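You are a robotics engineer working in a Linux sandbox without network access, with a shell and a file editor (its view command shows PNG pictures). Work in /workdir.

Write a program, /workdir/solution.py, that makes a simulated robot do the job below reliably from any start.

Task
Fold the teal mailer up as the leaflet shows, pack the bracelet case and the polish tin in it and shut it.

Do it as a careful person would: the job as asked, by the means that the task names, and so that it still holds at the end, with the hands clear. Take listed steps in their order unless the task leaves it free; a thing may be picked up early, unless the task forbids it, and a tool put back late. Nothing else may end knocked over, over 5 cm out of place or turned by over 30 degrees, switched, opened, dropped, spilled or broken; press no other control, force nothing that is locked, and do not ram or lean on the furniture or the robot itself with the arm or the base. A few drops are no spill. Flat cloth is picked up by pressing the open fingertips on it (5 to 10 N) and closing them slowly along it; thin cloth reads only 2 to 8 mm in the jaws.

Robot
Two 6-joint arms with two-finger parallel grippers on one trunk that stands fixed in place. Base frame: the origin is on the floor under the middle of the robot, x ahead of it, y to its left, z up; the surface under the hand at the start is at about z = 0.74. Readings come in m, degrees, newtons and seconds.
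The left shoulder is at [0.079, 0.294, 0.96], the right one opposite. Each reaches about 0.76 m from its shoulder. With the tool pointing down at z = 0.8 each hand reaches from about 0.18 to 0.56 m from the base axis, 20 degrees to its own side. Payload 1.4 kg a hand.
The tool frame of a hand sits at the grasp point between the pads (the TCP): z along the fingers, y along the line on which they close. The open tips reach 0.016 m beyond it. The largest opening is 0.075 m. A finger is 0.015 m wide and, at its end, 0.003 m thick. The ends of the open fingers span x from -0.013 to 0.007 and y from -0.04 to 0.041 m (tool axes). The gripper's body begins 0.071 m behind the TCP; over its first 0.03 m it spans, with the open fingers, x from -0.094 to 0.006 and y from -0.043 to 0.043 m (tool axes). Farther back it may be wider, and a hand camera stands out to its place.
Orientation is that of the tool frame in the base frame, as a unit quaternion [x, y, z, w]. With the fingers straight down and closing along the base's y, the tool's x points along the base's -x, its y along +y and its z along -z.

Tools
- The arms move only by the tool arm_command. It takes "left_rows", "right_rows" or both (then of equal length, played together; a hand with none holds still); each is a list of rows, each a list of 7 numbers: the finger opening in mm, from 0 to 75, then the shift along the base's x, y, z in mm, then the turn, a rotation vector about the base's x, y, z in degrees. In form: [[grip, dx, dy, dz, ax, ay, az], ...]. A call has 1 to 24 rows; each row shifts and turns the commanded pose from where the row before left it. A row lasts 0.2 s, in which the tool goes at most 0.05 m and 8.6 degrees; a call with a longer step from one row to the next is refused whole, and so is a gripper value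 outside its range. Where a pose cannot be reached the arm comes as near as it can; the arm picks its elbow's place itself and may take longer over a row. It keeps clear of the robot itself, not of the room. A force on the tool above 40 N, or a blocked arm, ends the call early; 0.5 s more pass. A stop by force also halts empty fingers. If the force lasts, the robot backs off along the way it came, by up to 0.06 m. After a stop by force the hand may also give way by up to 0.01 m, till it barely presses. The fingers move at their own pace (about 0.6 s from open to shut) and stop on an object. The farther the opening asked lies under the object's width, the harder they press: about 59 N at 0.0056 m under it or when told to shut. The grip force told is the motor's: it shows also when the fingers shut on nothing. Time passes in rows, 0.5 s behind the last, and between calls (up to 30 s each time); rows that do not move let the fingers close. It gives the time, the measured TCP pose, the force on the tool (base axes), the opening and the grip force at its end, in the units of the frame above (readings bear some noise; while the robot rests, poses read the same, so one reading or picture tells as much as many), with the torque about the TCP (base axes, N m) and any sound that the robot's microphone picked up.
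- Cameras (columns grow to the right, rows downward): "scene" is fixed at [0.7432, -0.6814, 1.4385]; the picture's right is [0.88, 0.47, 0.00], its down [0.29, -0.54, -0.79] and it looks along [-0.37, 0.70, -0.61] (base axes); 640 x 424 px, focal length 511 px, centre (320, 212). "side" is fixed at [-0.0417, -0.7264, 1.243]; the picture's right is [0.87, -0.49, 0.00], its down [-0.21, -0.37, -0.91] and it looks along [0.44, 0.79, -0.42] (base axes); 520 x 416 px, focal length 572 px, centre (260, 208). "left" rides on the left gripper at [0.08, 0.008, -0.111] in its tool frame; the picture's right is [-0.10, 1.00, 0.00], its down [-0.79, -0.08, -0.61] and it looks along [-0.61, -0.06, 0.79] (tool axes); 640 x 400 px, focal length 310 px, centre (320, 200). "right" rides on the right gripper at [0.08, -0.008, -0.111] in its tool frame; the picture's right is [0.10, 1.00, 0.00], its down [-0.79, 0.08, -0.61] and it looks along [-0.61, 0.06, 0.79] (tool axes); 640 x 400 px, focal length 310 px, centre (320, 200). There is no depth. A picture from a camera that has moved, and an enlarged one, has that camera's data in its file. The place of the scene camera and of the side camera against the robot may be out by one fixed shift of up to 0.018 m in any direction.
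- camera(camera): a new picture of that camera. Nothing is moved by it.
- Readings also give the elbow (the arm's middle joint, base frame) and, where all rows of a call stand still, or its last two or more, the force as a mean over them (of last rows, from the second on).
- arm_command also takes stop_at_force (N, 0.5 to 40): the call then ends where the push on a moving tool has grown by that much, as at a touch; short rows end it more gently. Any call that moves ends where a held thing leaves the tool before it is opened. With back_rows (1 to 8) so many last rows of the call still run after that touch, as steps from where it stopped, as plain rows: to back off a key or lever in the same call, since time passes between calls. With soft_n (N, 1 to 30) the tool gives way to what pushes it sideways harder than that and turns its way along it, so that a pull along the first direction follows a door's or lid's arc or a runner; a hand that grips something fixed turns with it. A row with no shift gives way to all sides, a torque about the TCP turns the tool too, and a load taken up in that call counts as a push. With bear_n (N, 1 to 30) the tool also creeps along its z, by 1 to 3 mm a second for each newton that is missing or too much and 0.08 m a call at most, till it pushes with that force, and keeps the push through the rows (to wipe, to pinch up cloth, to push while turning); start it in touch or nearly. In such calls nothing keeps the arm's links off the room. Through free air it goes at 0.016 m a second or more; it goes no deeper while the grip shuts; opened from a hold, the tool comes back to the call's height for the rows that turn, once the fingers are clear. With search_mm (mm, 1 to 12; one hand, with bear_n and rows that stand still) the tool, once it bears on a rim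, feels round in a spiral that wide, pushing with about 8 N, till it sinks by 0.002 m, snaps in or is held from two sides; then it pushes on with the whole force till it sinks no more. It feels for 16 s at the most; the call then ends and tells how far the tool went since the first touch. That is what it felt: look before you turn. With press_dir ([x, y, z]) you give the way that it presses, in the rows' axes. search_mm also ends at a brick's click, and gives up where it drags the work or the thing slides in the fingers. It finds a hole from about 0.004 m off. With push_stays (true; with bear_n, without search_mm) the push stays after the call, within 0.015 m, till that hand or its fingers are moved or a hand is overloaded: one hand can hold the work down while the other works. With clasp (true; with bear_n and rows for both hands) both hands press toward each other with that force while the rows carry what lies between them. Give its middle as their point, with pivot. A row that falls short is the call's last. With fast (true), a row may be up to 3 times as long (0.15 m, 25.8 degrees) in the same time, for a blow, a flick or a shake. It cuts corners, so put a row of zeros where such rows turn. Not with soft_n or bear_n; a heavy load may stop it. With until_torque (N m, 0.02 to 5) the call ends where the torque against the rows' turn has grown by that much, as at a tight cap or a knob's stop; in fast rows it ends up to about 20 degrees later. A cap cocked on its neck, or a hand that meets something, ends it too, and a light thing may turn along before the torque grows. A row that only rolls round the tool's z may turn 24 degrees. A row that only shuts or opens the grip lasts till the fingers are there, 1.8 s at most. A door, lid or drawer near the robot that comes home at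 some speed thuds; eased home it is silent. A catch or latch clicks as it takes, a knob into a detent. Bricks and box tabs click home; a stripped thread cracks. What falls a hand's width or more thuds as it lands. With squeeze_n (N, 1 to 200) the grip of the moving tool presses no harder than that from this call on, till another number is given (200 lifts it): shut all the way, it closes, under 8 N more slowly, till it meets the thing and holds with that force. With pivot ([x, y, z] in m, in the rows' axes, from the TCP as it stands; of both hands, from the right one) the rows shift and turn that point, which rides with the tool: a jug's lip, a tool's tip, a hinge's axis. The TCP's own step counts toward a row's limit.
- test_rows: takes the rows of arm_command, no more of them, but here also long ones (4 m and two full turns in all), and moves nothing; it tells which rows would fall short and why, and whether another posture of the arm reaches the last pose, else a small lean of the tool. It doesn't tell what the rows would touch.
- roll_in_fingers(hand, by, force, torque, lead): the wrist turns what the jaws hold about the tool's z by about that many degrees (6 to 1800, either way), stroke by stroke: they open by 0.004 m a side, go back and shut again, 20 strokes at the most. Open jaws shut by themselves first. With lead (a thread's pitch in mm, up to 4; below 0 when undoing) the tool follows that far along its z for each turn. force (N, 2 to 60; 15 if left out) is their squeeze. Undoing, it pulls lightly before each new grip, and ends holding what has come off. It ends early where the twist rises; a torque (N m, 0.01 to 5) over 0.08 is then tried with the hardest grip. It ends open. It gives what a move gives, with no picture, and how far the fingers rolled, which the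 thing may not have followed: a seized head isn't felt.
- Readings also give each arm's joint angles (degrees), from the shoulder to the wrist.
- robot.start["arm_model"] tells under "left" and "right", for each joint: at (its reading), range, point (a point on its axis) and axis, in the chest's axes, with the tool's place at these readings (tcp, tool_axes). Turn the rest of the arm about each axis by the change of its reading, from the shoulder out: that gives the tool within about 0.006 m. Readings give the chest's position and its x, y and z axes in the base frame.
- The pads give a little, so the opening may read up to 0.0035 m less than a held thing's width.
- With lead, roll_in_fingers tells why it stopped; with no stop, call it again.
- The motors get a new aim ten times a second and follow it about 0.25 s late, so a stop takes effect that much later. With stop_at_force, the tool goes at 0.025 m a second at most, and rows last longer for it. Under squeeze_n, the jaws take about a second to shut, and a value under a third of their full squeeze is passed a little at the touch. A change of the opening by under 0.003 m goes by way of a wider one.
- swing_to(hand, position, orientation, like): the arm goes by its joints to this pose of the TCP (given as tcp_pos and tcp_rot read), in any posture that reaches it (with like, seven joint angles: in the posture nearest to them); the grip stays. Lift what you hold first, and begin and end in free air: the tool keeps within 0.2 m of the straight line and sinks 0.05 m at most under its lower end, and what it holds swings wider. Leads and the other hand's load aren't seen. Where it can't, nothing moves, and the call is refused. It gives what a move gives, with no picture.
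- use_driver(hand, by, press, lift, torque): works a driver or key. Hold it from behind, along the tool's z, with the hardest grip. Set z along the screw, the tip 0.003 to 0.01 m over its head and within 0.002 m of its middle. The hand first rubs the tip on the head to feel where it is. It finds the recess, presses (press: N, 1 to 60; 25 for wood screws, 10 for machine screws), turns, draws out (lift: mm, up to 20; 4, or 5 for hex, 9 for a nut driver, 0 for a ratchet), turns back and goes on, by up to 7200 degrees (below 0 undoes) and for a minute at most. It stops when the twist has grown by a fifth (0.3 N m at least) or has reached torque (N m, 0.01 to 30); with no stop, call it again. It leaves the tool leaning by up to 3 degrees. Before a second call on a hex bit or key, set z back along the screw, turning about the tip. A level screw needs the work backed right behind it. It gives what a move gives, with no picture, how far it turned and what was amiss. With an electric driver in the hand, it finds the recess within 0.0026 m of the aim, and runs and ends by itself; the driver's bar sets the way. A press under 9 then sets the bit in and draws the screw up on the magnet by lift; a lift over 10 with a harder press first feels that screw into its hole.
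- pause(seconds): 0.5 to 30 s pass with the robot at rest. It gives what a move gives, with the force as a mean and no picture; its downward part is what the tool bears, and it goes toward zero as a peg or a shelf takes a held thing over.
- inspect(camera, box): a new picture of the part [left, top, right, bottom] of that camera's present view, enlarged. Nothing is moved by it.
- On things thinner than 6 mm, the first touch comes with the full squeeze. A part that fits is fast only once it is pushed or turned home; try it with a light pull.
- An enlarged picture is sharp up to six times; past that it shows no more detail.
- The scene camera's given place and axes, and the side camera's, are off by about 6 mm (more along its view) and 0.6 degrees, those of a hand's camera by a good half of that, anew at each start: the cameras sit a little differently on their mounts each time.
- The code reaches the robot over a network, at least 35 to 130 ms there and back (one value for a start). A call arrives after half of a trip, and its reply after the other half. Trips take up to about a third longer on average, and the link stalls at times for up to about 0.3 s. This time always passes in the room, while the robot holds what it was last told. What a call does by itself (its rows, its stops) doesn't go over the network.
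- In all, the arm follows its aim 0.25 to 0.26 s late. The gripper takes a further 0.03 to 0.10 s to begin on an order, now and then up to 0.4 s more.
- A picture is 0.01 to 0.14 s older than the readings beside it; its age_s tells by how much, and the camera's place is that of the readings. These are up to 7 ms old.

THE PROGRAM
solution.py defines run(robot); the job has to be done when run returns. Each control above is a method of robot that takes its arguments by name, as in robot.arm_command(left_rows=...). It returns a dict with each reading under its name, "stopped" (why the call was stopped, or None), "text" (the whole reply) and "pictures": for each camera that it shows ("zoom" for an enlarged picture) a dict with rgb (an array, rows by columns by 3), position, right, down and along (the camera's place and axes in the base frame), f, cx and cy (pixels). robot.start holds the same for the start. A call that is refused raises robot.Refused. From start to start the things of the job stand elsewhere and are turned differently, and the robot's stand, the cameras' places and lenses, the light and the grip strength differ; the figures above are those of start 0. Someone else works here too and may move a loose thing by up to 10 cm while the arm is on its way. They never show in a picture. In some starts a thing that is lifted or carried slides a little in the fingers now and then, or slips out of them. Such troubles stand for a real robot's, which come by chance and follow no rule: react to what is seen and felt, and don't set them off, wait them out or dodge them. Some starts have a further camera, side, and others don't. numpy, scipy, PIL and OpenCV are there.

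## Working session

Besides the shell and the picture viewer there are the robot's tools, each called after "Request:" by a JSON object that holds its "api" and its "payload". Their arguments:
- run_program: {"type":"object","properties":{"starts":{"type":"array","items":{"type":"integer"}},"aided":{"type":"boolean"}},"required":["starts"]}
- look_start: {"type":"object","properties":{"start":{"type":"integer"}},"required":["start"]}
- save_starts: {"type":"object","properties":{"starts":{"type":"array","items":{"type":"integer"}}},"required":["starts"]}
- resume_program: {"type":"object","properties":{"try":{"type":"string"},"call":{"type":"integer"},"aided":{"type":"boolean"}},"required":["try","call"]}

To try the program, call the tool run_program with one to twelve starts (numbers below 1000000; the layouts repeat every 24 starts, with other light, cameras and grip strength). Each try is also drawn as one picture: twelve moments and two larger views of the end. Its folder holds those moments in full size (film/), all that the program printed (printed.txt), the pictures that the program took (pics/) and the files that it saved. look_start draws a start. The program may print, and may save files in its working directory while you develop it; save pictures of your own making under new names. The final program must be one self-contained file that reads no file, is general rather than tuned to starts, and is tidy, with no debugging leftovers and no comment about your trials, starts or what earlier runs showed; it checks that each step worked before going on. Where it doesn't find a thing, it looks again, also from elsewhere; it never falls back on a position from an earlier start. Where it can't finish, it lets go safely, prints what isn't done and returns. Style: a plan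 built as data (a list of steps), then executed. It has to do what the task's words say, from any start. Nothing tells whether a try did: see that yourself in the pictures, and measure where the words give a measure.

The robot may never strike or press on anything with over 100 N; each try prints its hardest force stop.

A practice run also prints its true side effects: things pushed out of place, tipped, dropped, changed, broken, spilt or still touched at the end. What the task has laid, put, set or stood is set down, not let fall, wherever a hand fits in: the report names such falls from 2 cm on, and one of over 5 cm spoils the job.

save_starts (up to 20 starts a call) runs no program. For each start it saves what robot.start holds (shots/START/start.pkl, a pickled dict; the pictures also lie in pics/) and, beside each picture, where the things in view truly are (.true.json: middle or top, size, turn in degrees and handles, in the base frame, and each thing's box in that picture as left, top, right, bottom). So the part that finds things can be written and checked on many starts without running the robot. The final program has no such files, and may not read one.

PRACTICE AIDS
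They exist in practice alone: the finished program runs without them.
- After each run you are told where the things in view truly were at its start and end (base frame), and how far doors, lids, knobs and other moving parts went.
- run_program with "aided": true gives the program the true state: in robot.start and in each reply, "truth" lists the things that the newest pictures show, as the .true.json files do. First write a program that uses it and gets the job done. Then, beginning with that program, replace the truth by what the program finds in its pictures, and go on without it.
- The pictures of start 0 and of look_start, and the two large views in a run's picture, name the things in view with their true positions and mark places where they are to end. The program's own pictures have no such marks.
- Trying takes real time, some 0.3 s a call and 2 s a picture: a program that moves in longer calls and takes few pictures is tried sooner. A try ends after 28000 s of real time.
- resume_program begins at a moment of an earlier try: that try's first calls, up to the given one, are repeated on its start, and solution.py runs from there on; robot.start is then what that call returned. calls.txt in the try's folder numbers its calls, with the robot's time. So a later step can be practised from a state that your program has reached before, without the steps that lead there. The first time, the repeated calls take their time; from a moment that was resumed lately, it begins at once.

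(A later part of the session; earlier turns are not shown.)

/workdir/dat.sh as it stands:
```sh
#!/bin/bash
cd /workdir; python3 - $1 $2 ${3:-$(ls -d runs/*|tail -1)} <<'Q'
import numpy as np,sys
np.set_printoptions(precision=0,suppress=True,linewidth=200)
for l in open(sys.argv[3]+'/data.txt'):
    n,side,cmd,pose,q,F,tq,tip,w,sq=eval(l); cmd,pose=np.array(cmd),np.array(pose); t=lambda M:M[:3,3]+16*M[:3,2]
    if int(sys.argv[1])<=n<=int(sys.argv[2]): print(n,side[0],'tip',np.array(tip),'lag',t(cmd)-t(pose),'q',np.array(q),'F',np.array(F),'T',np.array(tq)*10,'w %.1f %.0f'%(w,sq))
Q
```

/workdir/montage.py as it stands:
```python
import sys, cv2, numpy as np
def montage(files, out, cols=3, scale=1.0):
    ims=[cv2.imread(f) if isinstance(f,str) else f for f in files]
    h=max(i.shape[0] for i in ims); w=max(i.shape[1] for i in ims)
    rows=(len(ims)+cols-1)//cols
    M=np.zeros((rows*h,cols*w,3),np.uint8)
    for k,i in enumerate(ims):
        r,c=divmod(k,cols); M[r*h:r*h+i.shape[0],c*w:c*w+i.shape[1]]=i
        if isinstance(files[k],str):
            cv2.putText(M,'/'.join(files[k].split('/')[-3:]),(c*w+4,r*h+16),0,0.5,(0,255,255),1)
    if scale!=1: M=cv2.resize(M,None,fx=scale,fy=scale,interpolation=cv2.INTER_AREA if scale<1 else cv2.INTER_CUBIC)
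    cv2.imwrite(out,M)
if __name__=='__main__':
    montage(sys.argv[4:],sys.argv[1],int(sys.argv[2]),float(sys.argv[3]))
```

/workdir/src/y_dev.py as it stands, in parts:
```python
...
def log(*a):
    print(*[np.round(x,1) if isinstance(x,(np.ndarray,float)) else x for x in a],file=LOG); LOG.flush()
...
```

```bash
cd /workdir; ls -l --time-style=full-iso runs/04[2-4]*/log.txt; cat runs/042*/log.txt | tail -n +11
```

```text
-rw-r--r-- 1 agent agent 4615 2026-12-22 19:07:12.175476169 +0000 runs/042_start22/log.txt
-rw-r--r-- 1 agent agent 4298 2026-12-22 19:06:44.517812592 +0000 runs/042_start8/log.txt
-rw-r--r-- 1 agent agent 7276 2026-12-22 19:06:24.761813479 +0000 runs/042_start9/log.txt
saved 22 t 20.4
25 left 0.83 B[  0. 385.  33.] err[-0.  2. -3.] d[-0. -0. -0.] 0.3
31 left 0.00 B[  0. 383.  33.] err[-0.  4. -3.] d[0. 0. 1.] 0.2
32 scene 0.88 B[  0. 383.  33.] err[-0.  2. -3.]
   scan ns 0.0 true 2.3 margin 30.1
34 left 0.75 ns=2/-1~2 B[  0. 383.  33.] err[-0.  2. -3.] d[-1. -0. -2.] 0.3
41 left 0.00 B[  0. 385.  33.] err[-0.  0. -3.] d[0. 0. 1.] 0.2
42 scene 0.87 B[  0. 385.  33.] err[-1.  2. -3.]
   scan ns 5.0 true 10.9 margin 14.7
44 left 0.87 ns=11/1~2 B[  0. 385.  33.] err[-1.  2. -3.] d[-0.  1. -2.] 0.3
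50 left 0.00 B[ -1. 385.  33.] err[ 0.  2. -3.] d[ 0. -0.  1.] 0.2
51 scene 0.87 B[ -1. 385.  33.] err[-0.  2. -3.]
   scan ns 15.0 true 19.5 margin 17.2
56 left 0.83 ns=20/16~3 B[ -1. 385.  33.] err[-0.  1. -4.] d[-2. -1.  3.] 0.4
61 >> peak ns=148 nfe=-17 nbe=-17  F [6. 1. 8.] tip [ 17. -41.  20.] w 75.0
64 left 0.91 nfe=-4/-0~0 nbe=-5/-0~0 B[ -1. 385.  33.] err[ 0.  2. -5.] d[ 1. -1. -1.] 0.6
   scan ns 87.5 true 87.8 margin 36.2
saved 65 t 104.9
70 left 0.82 ns=88/87~0 nfe=-4/-0~0 nbe=-5/-0~0 B[ -1. 388.  32.] err[ 1. -0. -7.] d[ 3. -4.  2.] 0.4
78 >> hoisted tilt 30 F [ 4. -1.  1.] tip [ 42. -35. 139.] w 1.0
87 >> hoisted fw=35 ns=79 lid=11 bw=-11 tilt 35 F [ 3.  0. -2.] tip [ 36. -34. 135.] w 0.9
96 >> hoisted flap=39 ns=86 lid=-3 fw=9 tilt 24 F [-1. -2. -2.] tip [ 84.  19. 174.] w 0.9
101 left 0.72 bw=0/-0~0 lid=-0/-0~0 nfe=-4/-0~0 nbe=-5/-0~0 B[  0. 389.  31.] err[ 0.  1. -9.] d[ 0. -2. -1.] 0.4
102 left 0.73 nfe=-4/-0~0 nbe=-5/-0~0 B[  0. 389.  31.] err[ 0.  1. -9.] d[-0. -0.  0.] 0.0
   scan fs 10.0 true 1.1 margin 16.6
103 right 0.92 nfe=-4/-0~0 nbe=-5/-0~0 B[  0. 389.  31.] err[ 0.  2. -5.] d[ 3.  4. -2.] 0.5
   scan fw 7.5 true 9.1 margin 2.6
104 scene 0.79 nfe=-4/-0~0 nbe=-5/-0~0 B[  0. 389.  31.] err[-0.  3. -6.]
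   scan fw 7.5 true 9.1 margin 8.0
105 right 0.86 nfe=-4/-0~0 nbe=-5/-0~0 B[  0. 389.  31.] err[-0.  3. -6.] d[-0.  0.  0.] 0.0
   scan flap 5.0 true 9.6 margin 6.4
saved 105 t 168.8
110 left 0.81 flap=10/5~3 nbe=-5/-0~0 fs=11/11~0 B[  0. 389.  31.] err[-0.  3. -6.] d[ 3. -1. -0.] 1.0
115 >> peak fs=140 ffe=-3 fbe=-3  F [-4.  1.  0.] tip [-22. -37.  20.] w 75.1
118 left 0.86 nbe=-5/-0~0 ffe=-1/-0~0 fbe=-1/-0~0 B[  0. 389.  32.] err[-0.  1. -8.] d[-4. -1.  1.] 0.4
   scan fs 80.0 true 82.4 margin 28.4
saved 119 t 196.8
125 left 0.73 nfe=-4/-0~0 nbe=-5/-0~0 fs=82/81~1 B[  0. 389.  31.] err[-0.  0. -7.] d[-3.  1.  0.] 0.5
131 >> peak nfe=149 ns=80  F [ 0. -1.  1.] tip [ 55. -27.   8.] w 0.2
133 left 0.68 nbe=-5/-0~0 B[  0. 390.  31.] err[-0.  1. -5.] d[ 3.  1. -2.] 0.6
   scan nfe 90.0 true 88.6 margin 14.2
135 left 0.78 nbe=-5/-0~0 B[  0. 390.  31.] err[-0.  2. -6.] d[ 2. -1.  0.] 0.4
141 >> peak ffe=152 fs=79 nfe=88  F [ 2. -2.  0.] tip [-59. -25.   7.] w 0.0
143 left 0.69 nbe=-5/-0~0 B[ -1. 391.  32.] err[ 1.  5. -2.] d[ 3.  6. -1.] 0.4
   scan ffe 95.0 true 89.8 margin 15.1
145 scene 0.80 nbe=-5/-0~0 ffe=90/91~1 B[ -1. 390.  29.] err[ 1.  3. -6.]
saved 145 t 247.1
151 right 0.84 nbe=-5/-0~0 B[ -1. 390.  29.] err[ 0.  2. -8.] d[-1.  4. -2.] 0.8
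156 >> peak nbe=148  F [0. 1. 1.] tip [57. 25.  7.] w 0.0
158 right 0.92 B[ -1. 390.  29.] err[-0.  1. -8.] d[ 0. -1.  1.] 0.5
   scan nbe 90.0 true 87.5 margin 15.6
160 right 0.91 nbe=88/88~0 B[ -1. 390.  29.] err[ 0.  3. -8.] d[3. 1. 0.] 0.6
166 >> peak fw=6 bw=-3 fbe=92 fs=87 lid=5 fw=23 tilt 6 F [ 6. 14. 16.] tip [-55.  40.  19.] w 7.4
168 right 0.00 fw=1/0~0 bw=6/-0~0 lid=5/-0~0 nbe=70/88~0 fs=83/77~5 B[  9. 409.  41.] err[-10. -16. -20.] TILT 1 d[-1. -0.  0.] 0.2
169 scene 0.00 bw=6/-0~0 lid=5/-0~0 nbe=70/88~0 fs=83/77~5 B[  9. 409.  41.] err[-10. -16. -20.] TILT 1
170 side 0.00 bw=6/-0~0 lid=5/-0~0 nbe=70/88~0 fs=83/77~5 B[  9. 409.  41.] err[-10. -16. -20.] TILT 1
171 left 0.00 bw=6/-0~0 lid=5/-0~0 nbe=70/88~0 fs=83/77~5 B[  9. 409.  41.] err[-10. -16. -20.] TILT 2 d[-1. -3.  0.] 0.2
173 scene 0.76 bw=-0/-0~0 lid=0/-0~0 nbe=70/88~0 fbe=52/82~3 fw=14/8~0 B[  5. 399.  43.] err[-0.  2. -9.]
saved 173 t 296.6
1 scene 0.95 B[-13. 421.  46.] err[-0. -1. -4.]
3 left 0.93 B[-13. 421.  46.] err[-1. -8. -4.] d[  5. -10.  -2.] 5.8
5 right 0.93 B[-13. 421.  46.] err[-0.  1. -2.] d[13.  0. -0.] 3.3
7 left 0.95 B[-13. 421.  46.] err[-0. -7. -3.] d[-2.  5.  4.] 0.4
8 right 0.94 B[-13. 421.  46.] err[ 0. -2. -0.] d[-2.  4.  2.] 0.5
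10 left 0.95 B[-13. 421.  46.] err[ 0. -4. -1.] d[-2. -5. -1.] 1.0
11 right 0.88 B[-13. 421.  46.] err[ 1. -1.  0.] d[-3.  4.  0.] 0.3
13 left 0.94 B[-13. 421.  46.] err[ 1. -6.  4.] d[-3. -1.  5.] 0.9
14 right 0.91 B[-13. 421.  46.] err[ 1. -6.  4.] d[-1. -2. -2.] 0.4
22 scene 0.93 B[ -3. 401.  33.] err[ 1. -5.  4.]
saved 22 t 22.1
25 left 0.64 B[ -3. 401.  33.] err[  2. -11.   9.] d[-2. -8. -2.] 1.2
31 left 0.00 B[ -4. 405.  32.] err[  3. -15.  10.] d[3. 2. 0.] 0.5
32 scene 0.89 B[ -4. 405.  32.] err[  2. -11.   8.]
   scan ns 5.0 true 13.8 margin 4.3
33 side 0.92 B[ -4. 405.  32.] err[  1. -11.   7.]
   scan ns 12.5 true 13.8 margin 24.3
38 left 0.86 ns=14/11~2 B[ -3. 405.  32.] err[  1. -13.   7.] d[-3. -4.  0.] 0.6
43 >> peak ns=146 nfe=-10 nbe=-10  F [ 4. -1.  6.] tip [ 19. -44.  16.] w 74.7
46 left 0.84 nfe=-1/-0~0 nbe=-1/-0~0 B[ -4. 405.  32.] err[  2. -12.   7.] d[ 3.  1. -1.] 0.5
   scan ns 85.0 true 86.2 margin 39.9
saved 47 t 70.1
52 left 0.86 ns=86/85~0 B[ -4. 406.  30.] err[  2. -13.   9.] d[ 2. -2. -1.] 0.5
60 >> hoisted ns=72 fs=40 bw=4 fw=25 lid=8 tilt 40 F [ 2. -1. -3.] tip [ 35. -36. 135.] w 1.4
69 >> hoisted fw=37 ns=74 bw=-7 tilt 37 F [ 3. -0. -2.] tip [ 35. -36. 135.] w 1.4
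78 >> hoisted flap=39 ns=84 lid=-3 fw=9 bw=-13 tilt 23 F [-0. -0. -2.] tip [ 86.  19. 171.] w 1.4
83 left 0.84 bw=0/-0~0 lid=-0/-0~0 B[ -4. 407.  30.] err[  2. -13.  10.] d[ 0.  1. -0.] 0.5
84 left 0.84 B[ -4. 407.  30.] err[  2. -13.  10.] d[ 0.  0. -0.] 0.0
   scan fs 15.0 true 40.4 margin 22.3
85 right 0.89 B[ -4. 407.  30.] err[  3. -12.  12.] d[3. 2. 1.] 0.7
   scan fw 2.5 true 8.7 margin 2.7
86 scene 0.80 B[ -4. 407.  30.] err[  2. -10.   9.]
   scan fw 7.5 true 8.7 margin 10.9
87 right 0.89 B[ -4. 407.  30.] err[  2. -10.  10.] d[-0.  0. -0.] 0.0
   scan flap 7.5 true 9.9 margin 7.9
saved 87 t 136.4
92 left 0.92 flap=10/8~3 fs=14/14~0 B[ -4. 407.  30.] err[  2. -11.  11.] d[1. 1. 5.] 0.9
97 >> peak fs=140 ffe=-3 fbe=-3  F [-4. -0.  1.] tip [-23. -38.  18.] w 75.3
100 left 0.94 ffe=-1/-0~0 fbe=-1/0~0 B[ -3. 407.  31.] err[  1. -12.  11.] d[-2.  0. -1.] 0.6
   scan fs 80.0 true 82.6 margin 28.1
saved 101 t 166.1
107 left 0.89 fs=82/80~1 B[ -3. 407.  30.] err[  2. -15.  12.] d[-5. -0. -2.] 0.2
113 >> peak nfe=151 ns=80  F [ 0. -1.  0.] tip [ 58. -26.   6.] w 0.1
115 left 0.76 ns=77/77~1 B[ -3. 407.  30.] err[  1. -14.  12.] d[ 3.  1. -1.] 0.8
   scan nfe 90.0 true 90.1 margin 16.5
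117 left 0.79 B[ -3. 407.  30.] err[  1. -12.  13.] d[2. 2. 3.] 0.3
123 >> peak ffe=141 fs=74 nfe=90  F [ 2. -2.  2.] tip [-60. -26.   8.] w 0.0
125 left 0.93 fs=71/73~1 B[ -6. 413.  31.] err[  2. -13.  11.] d[ 9. -2. -2.] 1.8
   scan ffe 82.5 true 83.0 margin 13.4
127 scene 0.74 ffe=83/84~0 B[ -5. 413.  28.] err[  2. -11.  10.]
saved 127 t 218.1
133 right 0.95 B[ -5. 413.  28.] err[  2. -11.   9.] d[-5. -2. -1.] 0.8
139 >> peak fw=4 nbe=47 bw=-2 ns=92 tilt 4 F [ 7. 14. 14.] tip [66. 55. 23.] w 7.0
141 right 0.00 fw=0/0~0 bw=-0/-0~0 ns=87/77~5 B[-15. 419.  51.] err[ 12. -17. -14.] d[3. 0. 0.] 0.4
142 scene 0.00 ns=87/77~5 B[-15. 419.  51.] err[ 12. -17. -14.]
143 side 0.00 ns=87/77~5 B[-15. 419.  51.] err[ 12. -17. -14.]
144 left 0.00 ns=87/77~5 B[-15. 419.  51.] err[ 12. -17. -14.] d[-1. -1.  0.] 0.5
146 right 0.00 ns=87/77~5 nbe=31/82~3 B[-15. 419.  51.] err[ 12. -17. -14.] d[0. 0. 0.] 0.0
152 >> peak fbe=42 fs=92 tilt 1 F [-2. 12.  9.] tip [-69.  54.  13.] w 2.4
154 right 0.00 ns=87/77~5 nbe=31/82~3 fs=83/71~5 B[ -9. 426.  59.] err[  6. -24. -22.] d[0. 0. 0.] 0.0
155 scene 0.00 ns=87/77~5 nbe=31/82~3 fs=83/71~5 B[ -9. 426.  59.] err[  6. -24. -22.]
156 side 0.00 ns=87/77~5 nbe=31/82~3 fs=83/71~5 B[ -9. 426.  59.] err[  6. -24. -22.]
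157 left 0.00 ns=87/77~5 nbe=31/82~3 fs=83/71~5 B[ -9. 426.  59.] err[  6. -24. -22.] d[0. 0. 0.] 0.0
159 scene 0.00 ns=87/77~5 nbe=31/82~3 fs=83/71~5 fbe=27/82~3 B[ -9. 425.  58.] err[  6. -23. -21.]
160 side 0.50 ns=87/82~1 nbe=31/86~2 fbe=27/82~3 B[ -9. 425.  58.] err[  2. -13.  10.]
saved 160 t 271.6
1 scene 0.95 B[ 18. 504. -74.] err[ 0. -8. -2.]
3 right 0.92 B[ 18. 504. -74.] err[ 0.  0. -0.] d[15.  1.  3.] 0.9
5 left 0.93 B[ 18. 504. -74.] err[ 0.  2. -2.] d[-0.  2.  8.] 2.1
  [6] right hand out of reach, approached as far as the arm can: row 11 (row 11: joint 4 at its end (1 is at the shoulder); short by 0.024 m and 0.0 degrees)
7 right 0.95 B[ 18. 504. -74.] err[ 0.  4. -6.] d[-4.  5. -5.] 0.7
8 left 0.94 B[ 18. 504. -74.] err[ 0.  3. -3.] d[-2. -5. -7.] 1.0
10 right 0.93 B[ 18. 504. -74.] err[-0.  3. -3.] d[ 3. -1. -1.] 0.5
11 left 0.94 B[ 18. 504. -74.] err[ 0.  2. -2.] d[ 0.  3. -0.] 0.4
13 right 0.92 B[ 18. 504. -74.] err[ 0.  2. -2.] d[-1.  2. -0.] 0.4
14 left 0.90 B[ 18. 504. -74.] err[ 0.  2. -2.] d[-2. -2. -0.] 0.3
  [15] right hand out of reach, approached as far as the arm can: row 2 (row 2: joint 4 at its end (1 is at the shoulder); short by 0.005 m and 7.0 degrees)
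  [16] right hand out of reach, approached as far as the arm can: row 2 (row 2: joint 4 at its end (1 is at the shoulder); short by 0.011 m and 5.0 degrees)
  [17] right hand out of reach, approached as far as the arm can: row 2 (row 2: joint 4 at its end (1 is at the shoulder); short by 0.016 m and 8.0 degrees)
22 scene 0.00 B[ 18. 504. -74.] err[ -18. -109.   39.]
23 side 0.00 B[ 18. 504. -74.] err[ -18. -109.   39.]
saved 23 t 22.9
  [24] left hand out of reach, approached as far as the arm can: row 1 (row 1: joint 4 at its end (1 is at the shoulder); short by 0.021 m and 3.0 degrees)
26 right 0.00 B[ 18. 504. -74.] err[ -18. -109.   39.] d[ 0. -1.  1.] 0.2
32 right 0.00 B[ 18. 504. -74.] err[ -18. -109.   39.] d[0. 0. 0.] 0.0
33 scene 0.00 B[ 18. 504. -74.] err[ -18. -109.   39.]
34 side 0.00 B[ 18. 504. -74.] err[ -18. -109.   39.]
35 left 0.00 B[ 18. 504. -74.] err[ -18. -109.   39.] d[1. 1. 0.] 0.3
37 right 0.00 ns=-0/9~3 B[ 18. 504. -74.] err[ -18. -109.   39.] d[0. 0. 0.] 0.0
43 right 0.00 B[ 18. 504. -74.] err[ -18. -109.   39.] d[0. 0. 0.] 0.0
44 scene 0.00 B[ 18. 504. -74.] err[ -18. -109.   39.]
45 side 0.00 B[ 18. 504. -74.] err[ -18. -109.   39.]
46 left 0.00 B[ 18. 504. -74.] err[ -18. -109.   39.] d[0. 0. 0.] 0.0
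51 right 0.00 ns=0/18~3 B[ 18. 504. -74.] err[ -18. -109.   39.] d[0. 0. 0.] 0.0
56 >> peak  F [0. 0. 0.] tip [  7. -41.  14.] w 75.0
59 right 0.00 B[ 18. 504. -74.] err[ -18. -109.   39.] d[0. 0. 0.] 0.0
60 scene 0.00 B[ 18. 504. -74.] err[ -18. -109.   39.]
61 side 0.00 B[ 18. 504. -74.] err[ -18. -109.   39.]
62 left 0.00 B[ 18. 504. -74.] err[ -18. -109.   39.] d[0. 0. 0.] 0.0
saved 63 t 80.8
68 right 0.00 ns=0/85~3 B[ 18. 504. -73.] err[ -18. -109.   38.] d[0. 0. 0.] 0.0
75 >> hoisted  F [3. 1. 0.] tip [ 34. -34. 137.] w 0.0
84 >> hoisted  F [ 3. -0.  0.] tip [ 34. -34. 133.] w 0.0
93 >> hoisted  F [ 1. -2. -1.] tip [ 89.  19. 170.] w 0.0
98 right 0.00 ns=0/85~7 B[ 18. 504. -73.] err[ -18. -109.   38.] d[0. 0. 0.] 0.0
99 right 0.00 ns=0/85~7 B[ 18. 504. -73.] err[ -18. -109.   38.] d[0. 0. 0.] 0.0
100 scene 0.00 ns=0/85~7 B[ 18. 504. -73.] err[ -18. -109.   38.]
101 side 0.00 ns=0/85~7 B[ 18. 504. -73.] err[ -18. -109.   38.]
102 left 0.00 ns=0/85~7 B[ 18. 504. -73.] err[ -18. -109.   38.] d[0. 0. 0.] 0.0
103 left 0.00 ns=0/85~7 B[ 18. 504. -73.] err[ -18. -109.   38.] d[0. 0. 0.] 0.0
104 scene 0.00 ns=0/85~7 B[ 18. 504. -73.] err[ -18. -109.   38.]
105 side 0.00 ns=0/85~7 B[ 18. 504. -73.] err[ -18. -109.   38.]
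106 right 0.00 ns=0/85~7 B[ 18. 504. -73.] err[ -18. -109.   38.] d[0. 0. 0.] 0.0
107 left 0.00 ns=0/85~7 fw=0/15~3 B[ 18. 504. -73.] err[ -18. -109.   38.] d[0. 0. 0.] 0.0
108 scene 0.00 ns=0/85~7 fw=0/15~3 B[ 18. 504. -73.] err[ -18. -109.   38.]
109 side 0.00 ns=0/85~7 fw=0/15~3 B[ 18. 504. -73.] err[ -18. -109.   38.]
110 right 0.00 ns=0/85~7 fw=0/15~3 B[ 18. 504. -73.] err[ -18. -109.   38.] d[0. 0. 0.] 0.0
saved 110 t 144.5
115 right 0.00 flap=0/15~3 ns=0/85~7 fs=0/15~3 B[ 18. 504. -73.] err[ -18. -109.   38.] d[0. 0. 0.] 0.0
120 >> peak  F [ 0. -0. -0.] tip [ -7. -42.  12.] w 75.0
123 right 0.00 flap=0/15~3 ns=0/85~7 fw=0/15~3 B[ 18. 504. -73.] err[ -18. -109.   38.] d[0. 0. 0.] 0.0
124 scene 0.00 flap=0/15~3 ns=0/85~7 fw=0/15~3 B[ 18. 504. -73.] err[ -18. -109.   38.]
125 side 0.00 flap=0/15~3 ns=0/85~7 fw=0/15~3 B[ 18. 504. -73.] err[ -18. -109.   38.]
126 left 0.00 flap=0/15~3 ns=0/85~7 fw=0/15~3 B[ 18. 504. -73.] err[ -18. -109.   38.] d[0. 0. 0.] 0.0
saved 127 t 175.2
133 right 0.00 flap=0/15~3 ns=0/85~7 fs=0/85~3 fw=0/15~3 B[ 18. 504. -73.] err[ -18. -109.   38.] d[0. 0. 0.] 0.0
138 >> peak  F [ 2. -1. -0.] tip [ 57. -26.   6.] w 0.2
140 right 0.00 flap=0/15~3 ns=0/85~9 fw=0/15~3 B[ 20. 513. -70.] err[ -20. -118.   35.] d[0. 0. 0.] 0.0
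141 scene 0.00 flap=0/15~3 ns=0/85~9 fw=0/15~3 B[ 20. 513. -70.] err[ -20. -118.   35.]
142 side 0.00 flap=0/15~3 ns=0/85~9 fw=0/15~3 B[ 20. 513. -70.] err[ -20. -118.   35.]
143 left 0.00 flap=0/15~3 ns=0/85~9 fw=0/15~3 B[ 20. 513. -70.] err[ -20. -118.   35.] d[0. 0. 0.] 0.0
145 right 0.00 flap=0/15~3 ns=0/85~9 nfe=0/82~3 fw=0/15~3 B[ 20. 513. -70.] err[ -20. -118.   35.] d[0. 0. 0.] 0.0
151 >> peak  F [ 1. -1.  0.] tip [-58. -25.   6.] w 0.0
153 right 0.00 flap=0/15~3 ns=0/85~9 nfe=0/82~3 fw=0/15~3 B[ 20. 513. -70.] err[ -20. -118.   35.] d[0. 0. 0.] 0.0
154 scene 0.00 flap=0/15~3 ns=0/85~9 nfe=0/82~3 fw=0/15~3 B[ 20. 513. -70.] err[ -20. -118.   35.]
155 side 0.00 flap=0/15~3 ns=0/85~9 nfe=0/82~3 fw=0/15~3 B[ 20. 513. -70.] err[ -20. -118.   35.]
156 left 0.00 flap=0/15~3 ns=0/85~9 nfe=0/82~3 fw=0/15~3 B[ 20. 513. -70.] err[ -20. -118.   35.] d[0. 0. 0.] 0.0
158 scene 0.00 flap=0/15~3 ns=0/85~9 nfe=0/82~3 fw=0/15~3 B[ 20. 512. -69.] err[ -20. -117.   34.]
159 side 0.00 flap=0/15~3 ns=0/85~9 nfe=0/82~3 fw=0/15~3 B[ 20. 512. -69.] err[ -20. -117.   34.]
saved 159 t 226.1
165 left 0.00 flap=0/15~3 ns=-0/85~9 nfe=0/82~3 fs=0/85~6 fw=0/15~3 B[ 20. 512. -69.] err[ -20. -117.   34.] d[0. 0. 0.] 0.0
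171 >> peak  F [2. 2. 1.] tip [58. 25.  7.] w 0.0
173 left 0.00 flap=0/15~3 ns=-0/85~10 nfe=0/82~3 fw=0/15~3 B[ 20. 513. -70.] err[ -20. -118.   35.] d[0. 0. 0.] 0.0
174 scene 0.00 flap=0/15~3 ns=-0/85~10 nfe=0/82~3 fw=0/15~3 B[ 20. 513. -70.] err[ -20. -118.   35.]
175 side 0.00 flap=0/15~3 ns=-0/85~10 nfe=0/82~3 fw=0/15~3 B[ 20. 513. -70.] err[ -20. -118.   35.]
176 right 0.00 flap=0/15~3 ns=-0/85~10 nfe=0/82~3 fw=0/15~3 B[ 20. 513. -70.] err[ -20. -118.   35.] d[0. 0. 0.] 0.0
178 left 0.00 flap=0/15~3 ns=-0/85~10 nfe=0/82~3 nbe=0/82~3 fw=0/15~3 B[ 20. 513. -70.] err[ -20. -118.   35.] d[0. 0. 0.] 0.0
184 >> peak  F [3. 3. 1.] tip [-57.  26.   9.] w 0.0
186 left 0.00 flap=0/15~3 ns=-0/85~10 nfe=0/82~3 nbe=0/82~3 fw=0/15~3 B[ 20. 513. -69.] err[ -20. -118.   34.] d[0. 0. 0.] 0.0
187 scene 0.00 flap=0/15~3 ns=-0/85~10 nfe=0/82~3 nbe=0/82~3 fw=0/15~3 B[ 20. 513. -69.] err[ -20. -118.   34.]
188 side 0.00 flap=0/15~3 ns=-0/85~10 nfe=0/82~3 nbe=0/82~3 fw=0/15~3 B[ 20. 513. -69.] err[ -20. -118.   34.]
189 right 0.00 flap=0/15~3 ns=-0/85~10 nfe=0/82~3 nbe=0/82~3 fw=0/15~3 B[ 20. 513. -69.] err[ -20. -118.   34.] d[0. 0. 0.] 0.0
191 scene 0.00 flap=0/15~3 ns=-0/85~10 nfe=0/82~3 nbe=0/82~3 fbe=0/82~3 fw=0/15~3 B[ 20. 513. -71.] err[ -20. -118.   36.]
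192 side 0.00 flap=0/15~3 ns=-0/85~10 nfe=0/82~3 nbe=0/82~3 fbe=0/82~3 fw=0/15~3 B[ 20. 513. -71.] err[ -20. -118.   36.]
saved 192 t 277.7
```

```bash
cd /workdir; ./dat.sh 15 21 runs/042_start9; ./dat.sh 134 138 runs/042_start8; python3 montage.py pics/m.png 2 0.9 runs/042_start8/v123_peak.png runs/042_start8/v139_peak.png runs/042_start22/v156_peak.png runs/042_start22/v166_peak.png
cat > r.sh <<'P'
#!/bin/bash
# r.sh [FROM [pattern]] : short log of all starts of the last run
cd /workdir; n=$(ls -d runs/*|tail -1|cut -c6-8)
for d in runs/$n*; do echo "== $d"; awk -v f=${1:-0} '{c=$1; gsub(/[^0-9]/,"",c); if(c!="")k=c+0; if(k>=f)print}' $d/log.txt | grep -E "${2:->>|scan|^  \[|saved| 0\.00 |!!}" | sed 's/ B\[.*//; s/  */ /g' | cut -c1-170; done
P
```

```text
15 l tip [ 16. 203. 107.] lag [  21.  -18. -101.] q [ 30.  47.  67.  70.  90. -35.] F [-4.  2.  0.] T [-0. -0. -1.] w 0.4 44
15 r tip [  18. -123.  106.] lag [ 11.  23. -98.] q [ 18.  66.  30.  87.  92. -56.] F [-6. -2.  0.] T [0. 0. 1.] w 0.0 46
16 l tip [ 16. 203.  85.] lag [  21.  -18. -103.] q [ 30.  48.  70.  66.  90. -35.] F [ 3. -2.  2.] T [0. 0. 0.] w 0.4 44
16 r tip [  18. -123.   94.] lag [  11.   23. -110.] q [ 17.  70.  25.  88.  90. -51.] F [-3. -1. -0.] T [-1. -0.  0.] w 0.0 46
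17 l tip [ 22. 216.  81.] lag [-24.  21. -98.] q [ 30.  45.  76.  63.  90. -38.] F [ 6. -4. -1.] T [0. 0. 1.] w 0.4 43
17 r tip [  20. -118.   78.] lag [-130.   53.  -94.] q [ 16.  72.  23.  88.  87. -45.] F [4. 0. 0.] T [-1.  0.  0.] w 0.0 46
18 l tip [  0. 179.  80.] lag [-24.  22. -97.] q [ 29.  38.  88.  58.  90. -39.] F [ 2. -2. -1.] T [-0. -0.  0.] w 0.4 44
18 r tip [  -1. -106.   74.] lag [-0.  3.  4.] q [ 28.  40.  86.  58.  87. -33.] F [ 3.  2. -1.] T [-1.  0.  0.] w 0.0 46
19 l tip [ -0. 180.  81.] lag [-24.  21. -98.] q [ 29.  38.  88.  58.  90. -39.] F [ 1. -2. -0.] T [0. 0. 0.] w 0.4 44
19 r tip [  -0. -105.   74.] lag [-0.  2.  4.] q [ 28.  40.  86.  58.  87. -33.] F [ 1.  1. -0.] T [-0.  0.  0.] w 0.0 46
20 l tip [-24. 160. 104.] lag [ -25.   19. -100.] q [ 30.  42.  75.  66.  90. -38.] F [-2.  2.  0.] T [ 0. -0.  0.] w 0.4 44
20 r tip [  -0. -105.    5.] lag [-0. -0. -0.] q [ 15.  42. 104.  30.  70.  16.] F [1. 0. 1.] T [-0.  0.  0.] w 0.0 46
21 l tip [-23. 161. 195.] lag [-25.  18. -96.] q [ 30.  42.  56.  87.  90. -39.] F [-0. -1. -1.] T [-0. -1.  0.] w 0.4 44
21 r tip [   2. -106.   94.] lag [2. 1. 6.] q [15. 31. 98. 47. 70. 16.] F [-1.  0. -2.] T [ 0. -1. -0.] w 0.0 46
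134 r tip [ 85. 106.  11.] lag [-3.  3. -1.] q [ 32.  27. 129.  12.  58. -82.] F [-0. -0.  1.] T [-1.  1. -0.] w 55.5 0
135 r tip [ 87. 104.  10.] lag [-3.  3. -1.] q [ 33.  27. 129.  11.  58. -81.] F [-1. -2.  2.] T [-0.  0.  1.] w 55.5 0
136 r tip [63. 66. 20.] lag [  9.  39. -14.] q [ 36.  50.  83.  59.  60. -86.] F [ -8. -13.  10.] T [ 10. -11.   5.] w 7.9 25
137 r tip [66. 59. 22.] lag [ 13.  44. -21.] q [ 37.  52.  80.  62.  60. -86.] F [ -6. -15.  14.] T [ 15. -19.   8.] w 8.0 54
```

View /workdir/pics/m.png

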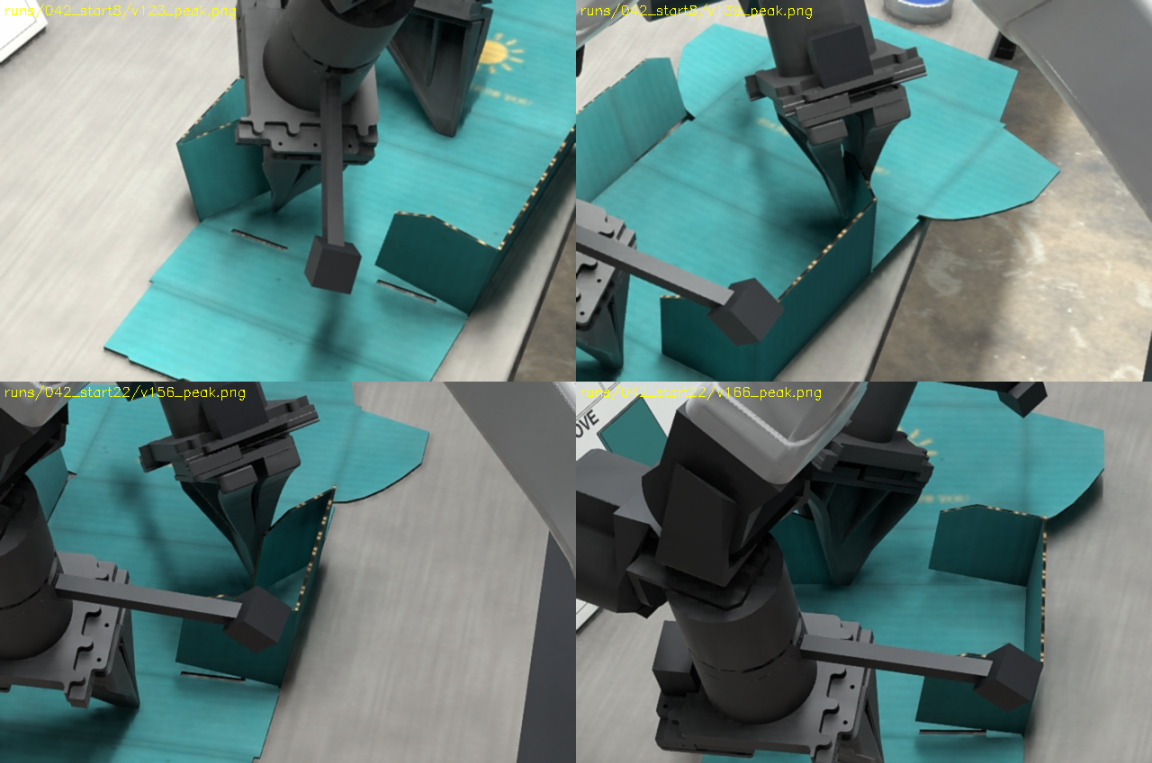

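```bash
cd /workdir && ls && wc -l src/* exp/* dev/*
```

```text
__pycache__
dat.sh
dev
exp
mk.sh
montage.py
pics
r.sh
runs
shots
solution.py
src
start0
v.sh
    80 src/a_geom.py
   129 src/b_robot.py
   176 src/c_card.py
   229 src/d_track.py
   270 src/e_ops.py
    82 src/y_dev.py
     2 exp/a.py
    25 exp/lib.py
    18 dev/a1.py
    22 dev/a2.py
    22 dev/a3.py
    31 dev/a4.py
    11 dev/a5.py
    12 dev/a6.py
    10 dev/a7.py
    33 dev/a8.py
    12 dev/a9.py
   105 dev/base.py
    20 dev/cal.pkl
    95 dev/cal.py
    15 dev/e1.py
    16 dev/e10.py
    17 dev/e11.py
    16 dev/e12.py
    11 dev/e13.py
    12 dev/e14.py
     9 dev/e15.py
    19 dev/e16.py
    19 dev/e17.py
    16 dev/e18.py
     9 dev/e19.py
    10 dev/e2.py
    12 dev/e20.py
    10 dev/e21.py
    19 dev/e22.py
    23 dev/e3.py
    19 dev/e4.py
    21 dev/e5.py
    17 dev/e6.py
    19 dev/e7.py
    19 dev/e8.py
    27 dev/e9.py
     9 dev/m1.py
     2 dev/mk.sh
     3 dev/mkr.sh
    28 dev/mock.py
     5 dev/off.py
   144 dev/ops.py
     2 dev/r1.py
     8 dev/t1.py
    12 dev/t2.py
    12 dev/t3.py
    36 dev/vis0.py
    90 dev/vis1.py
  2090 total
```

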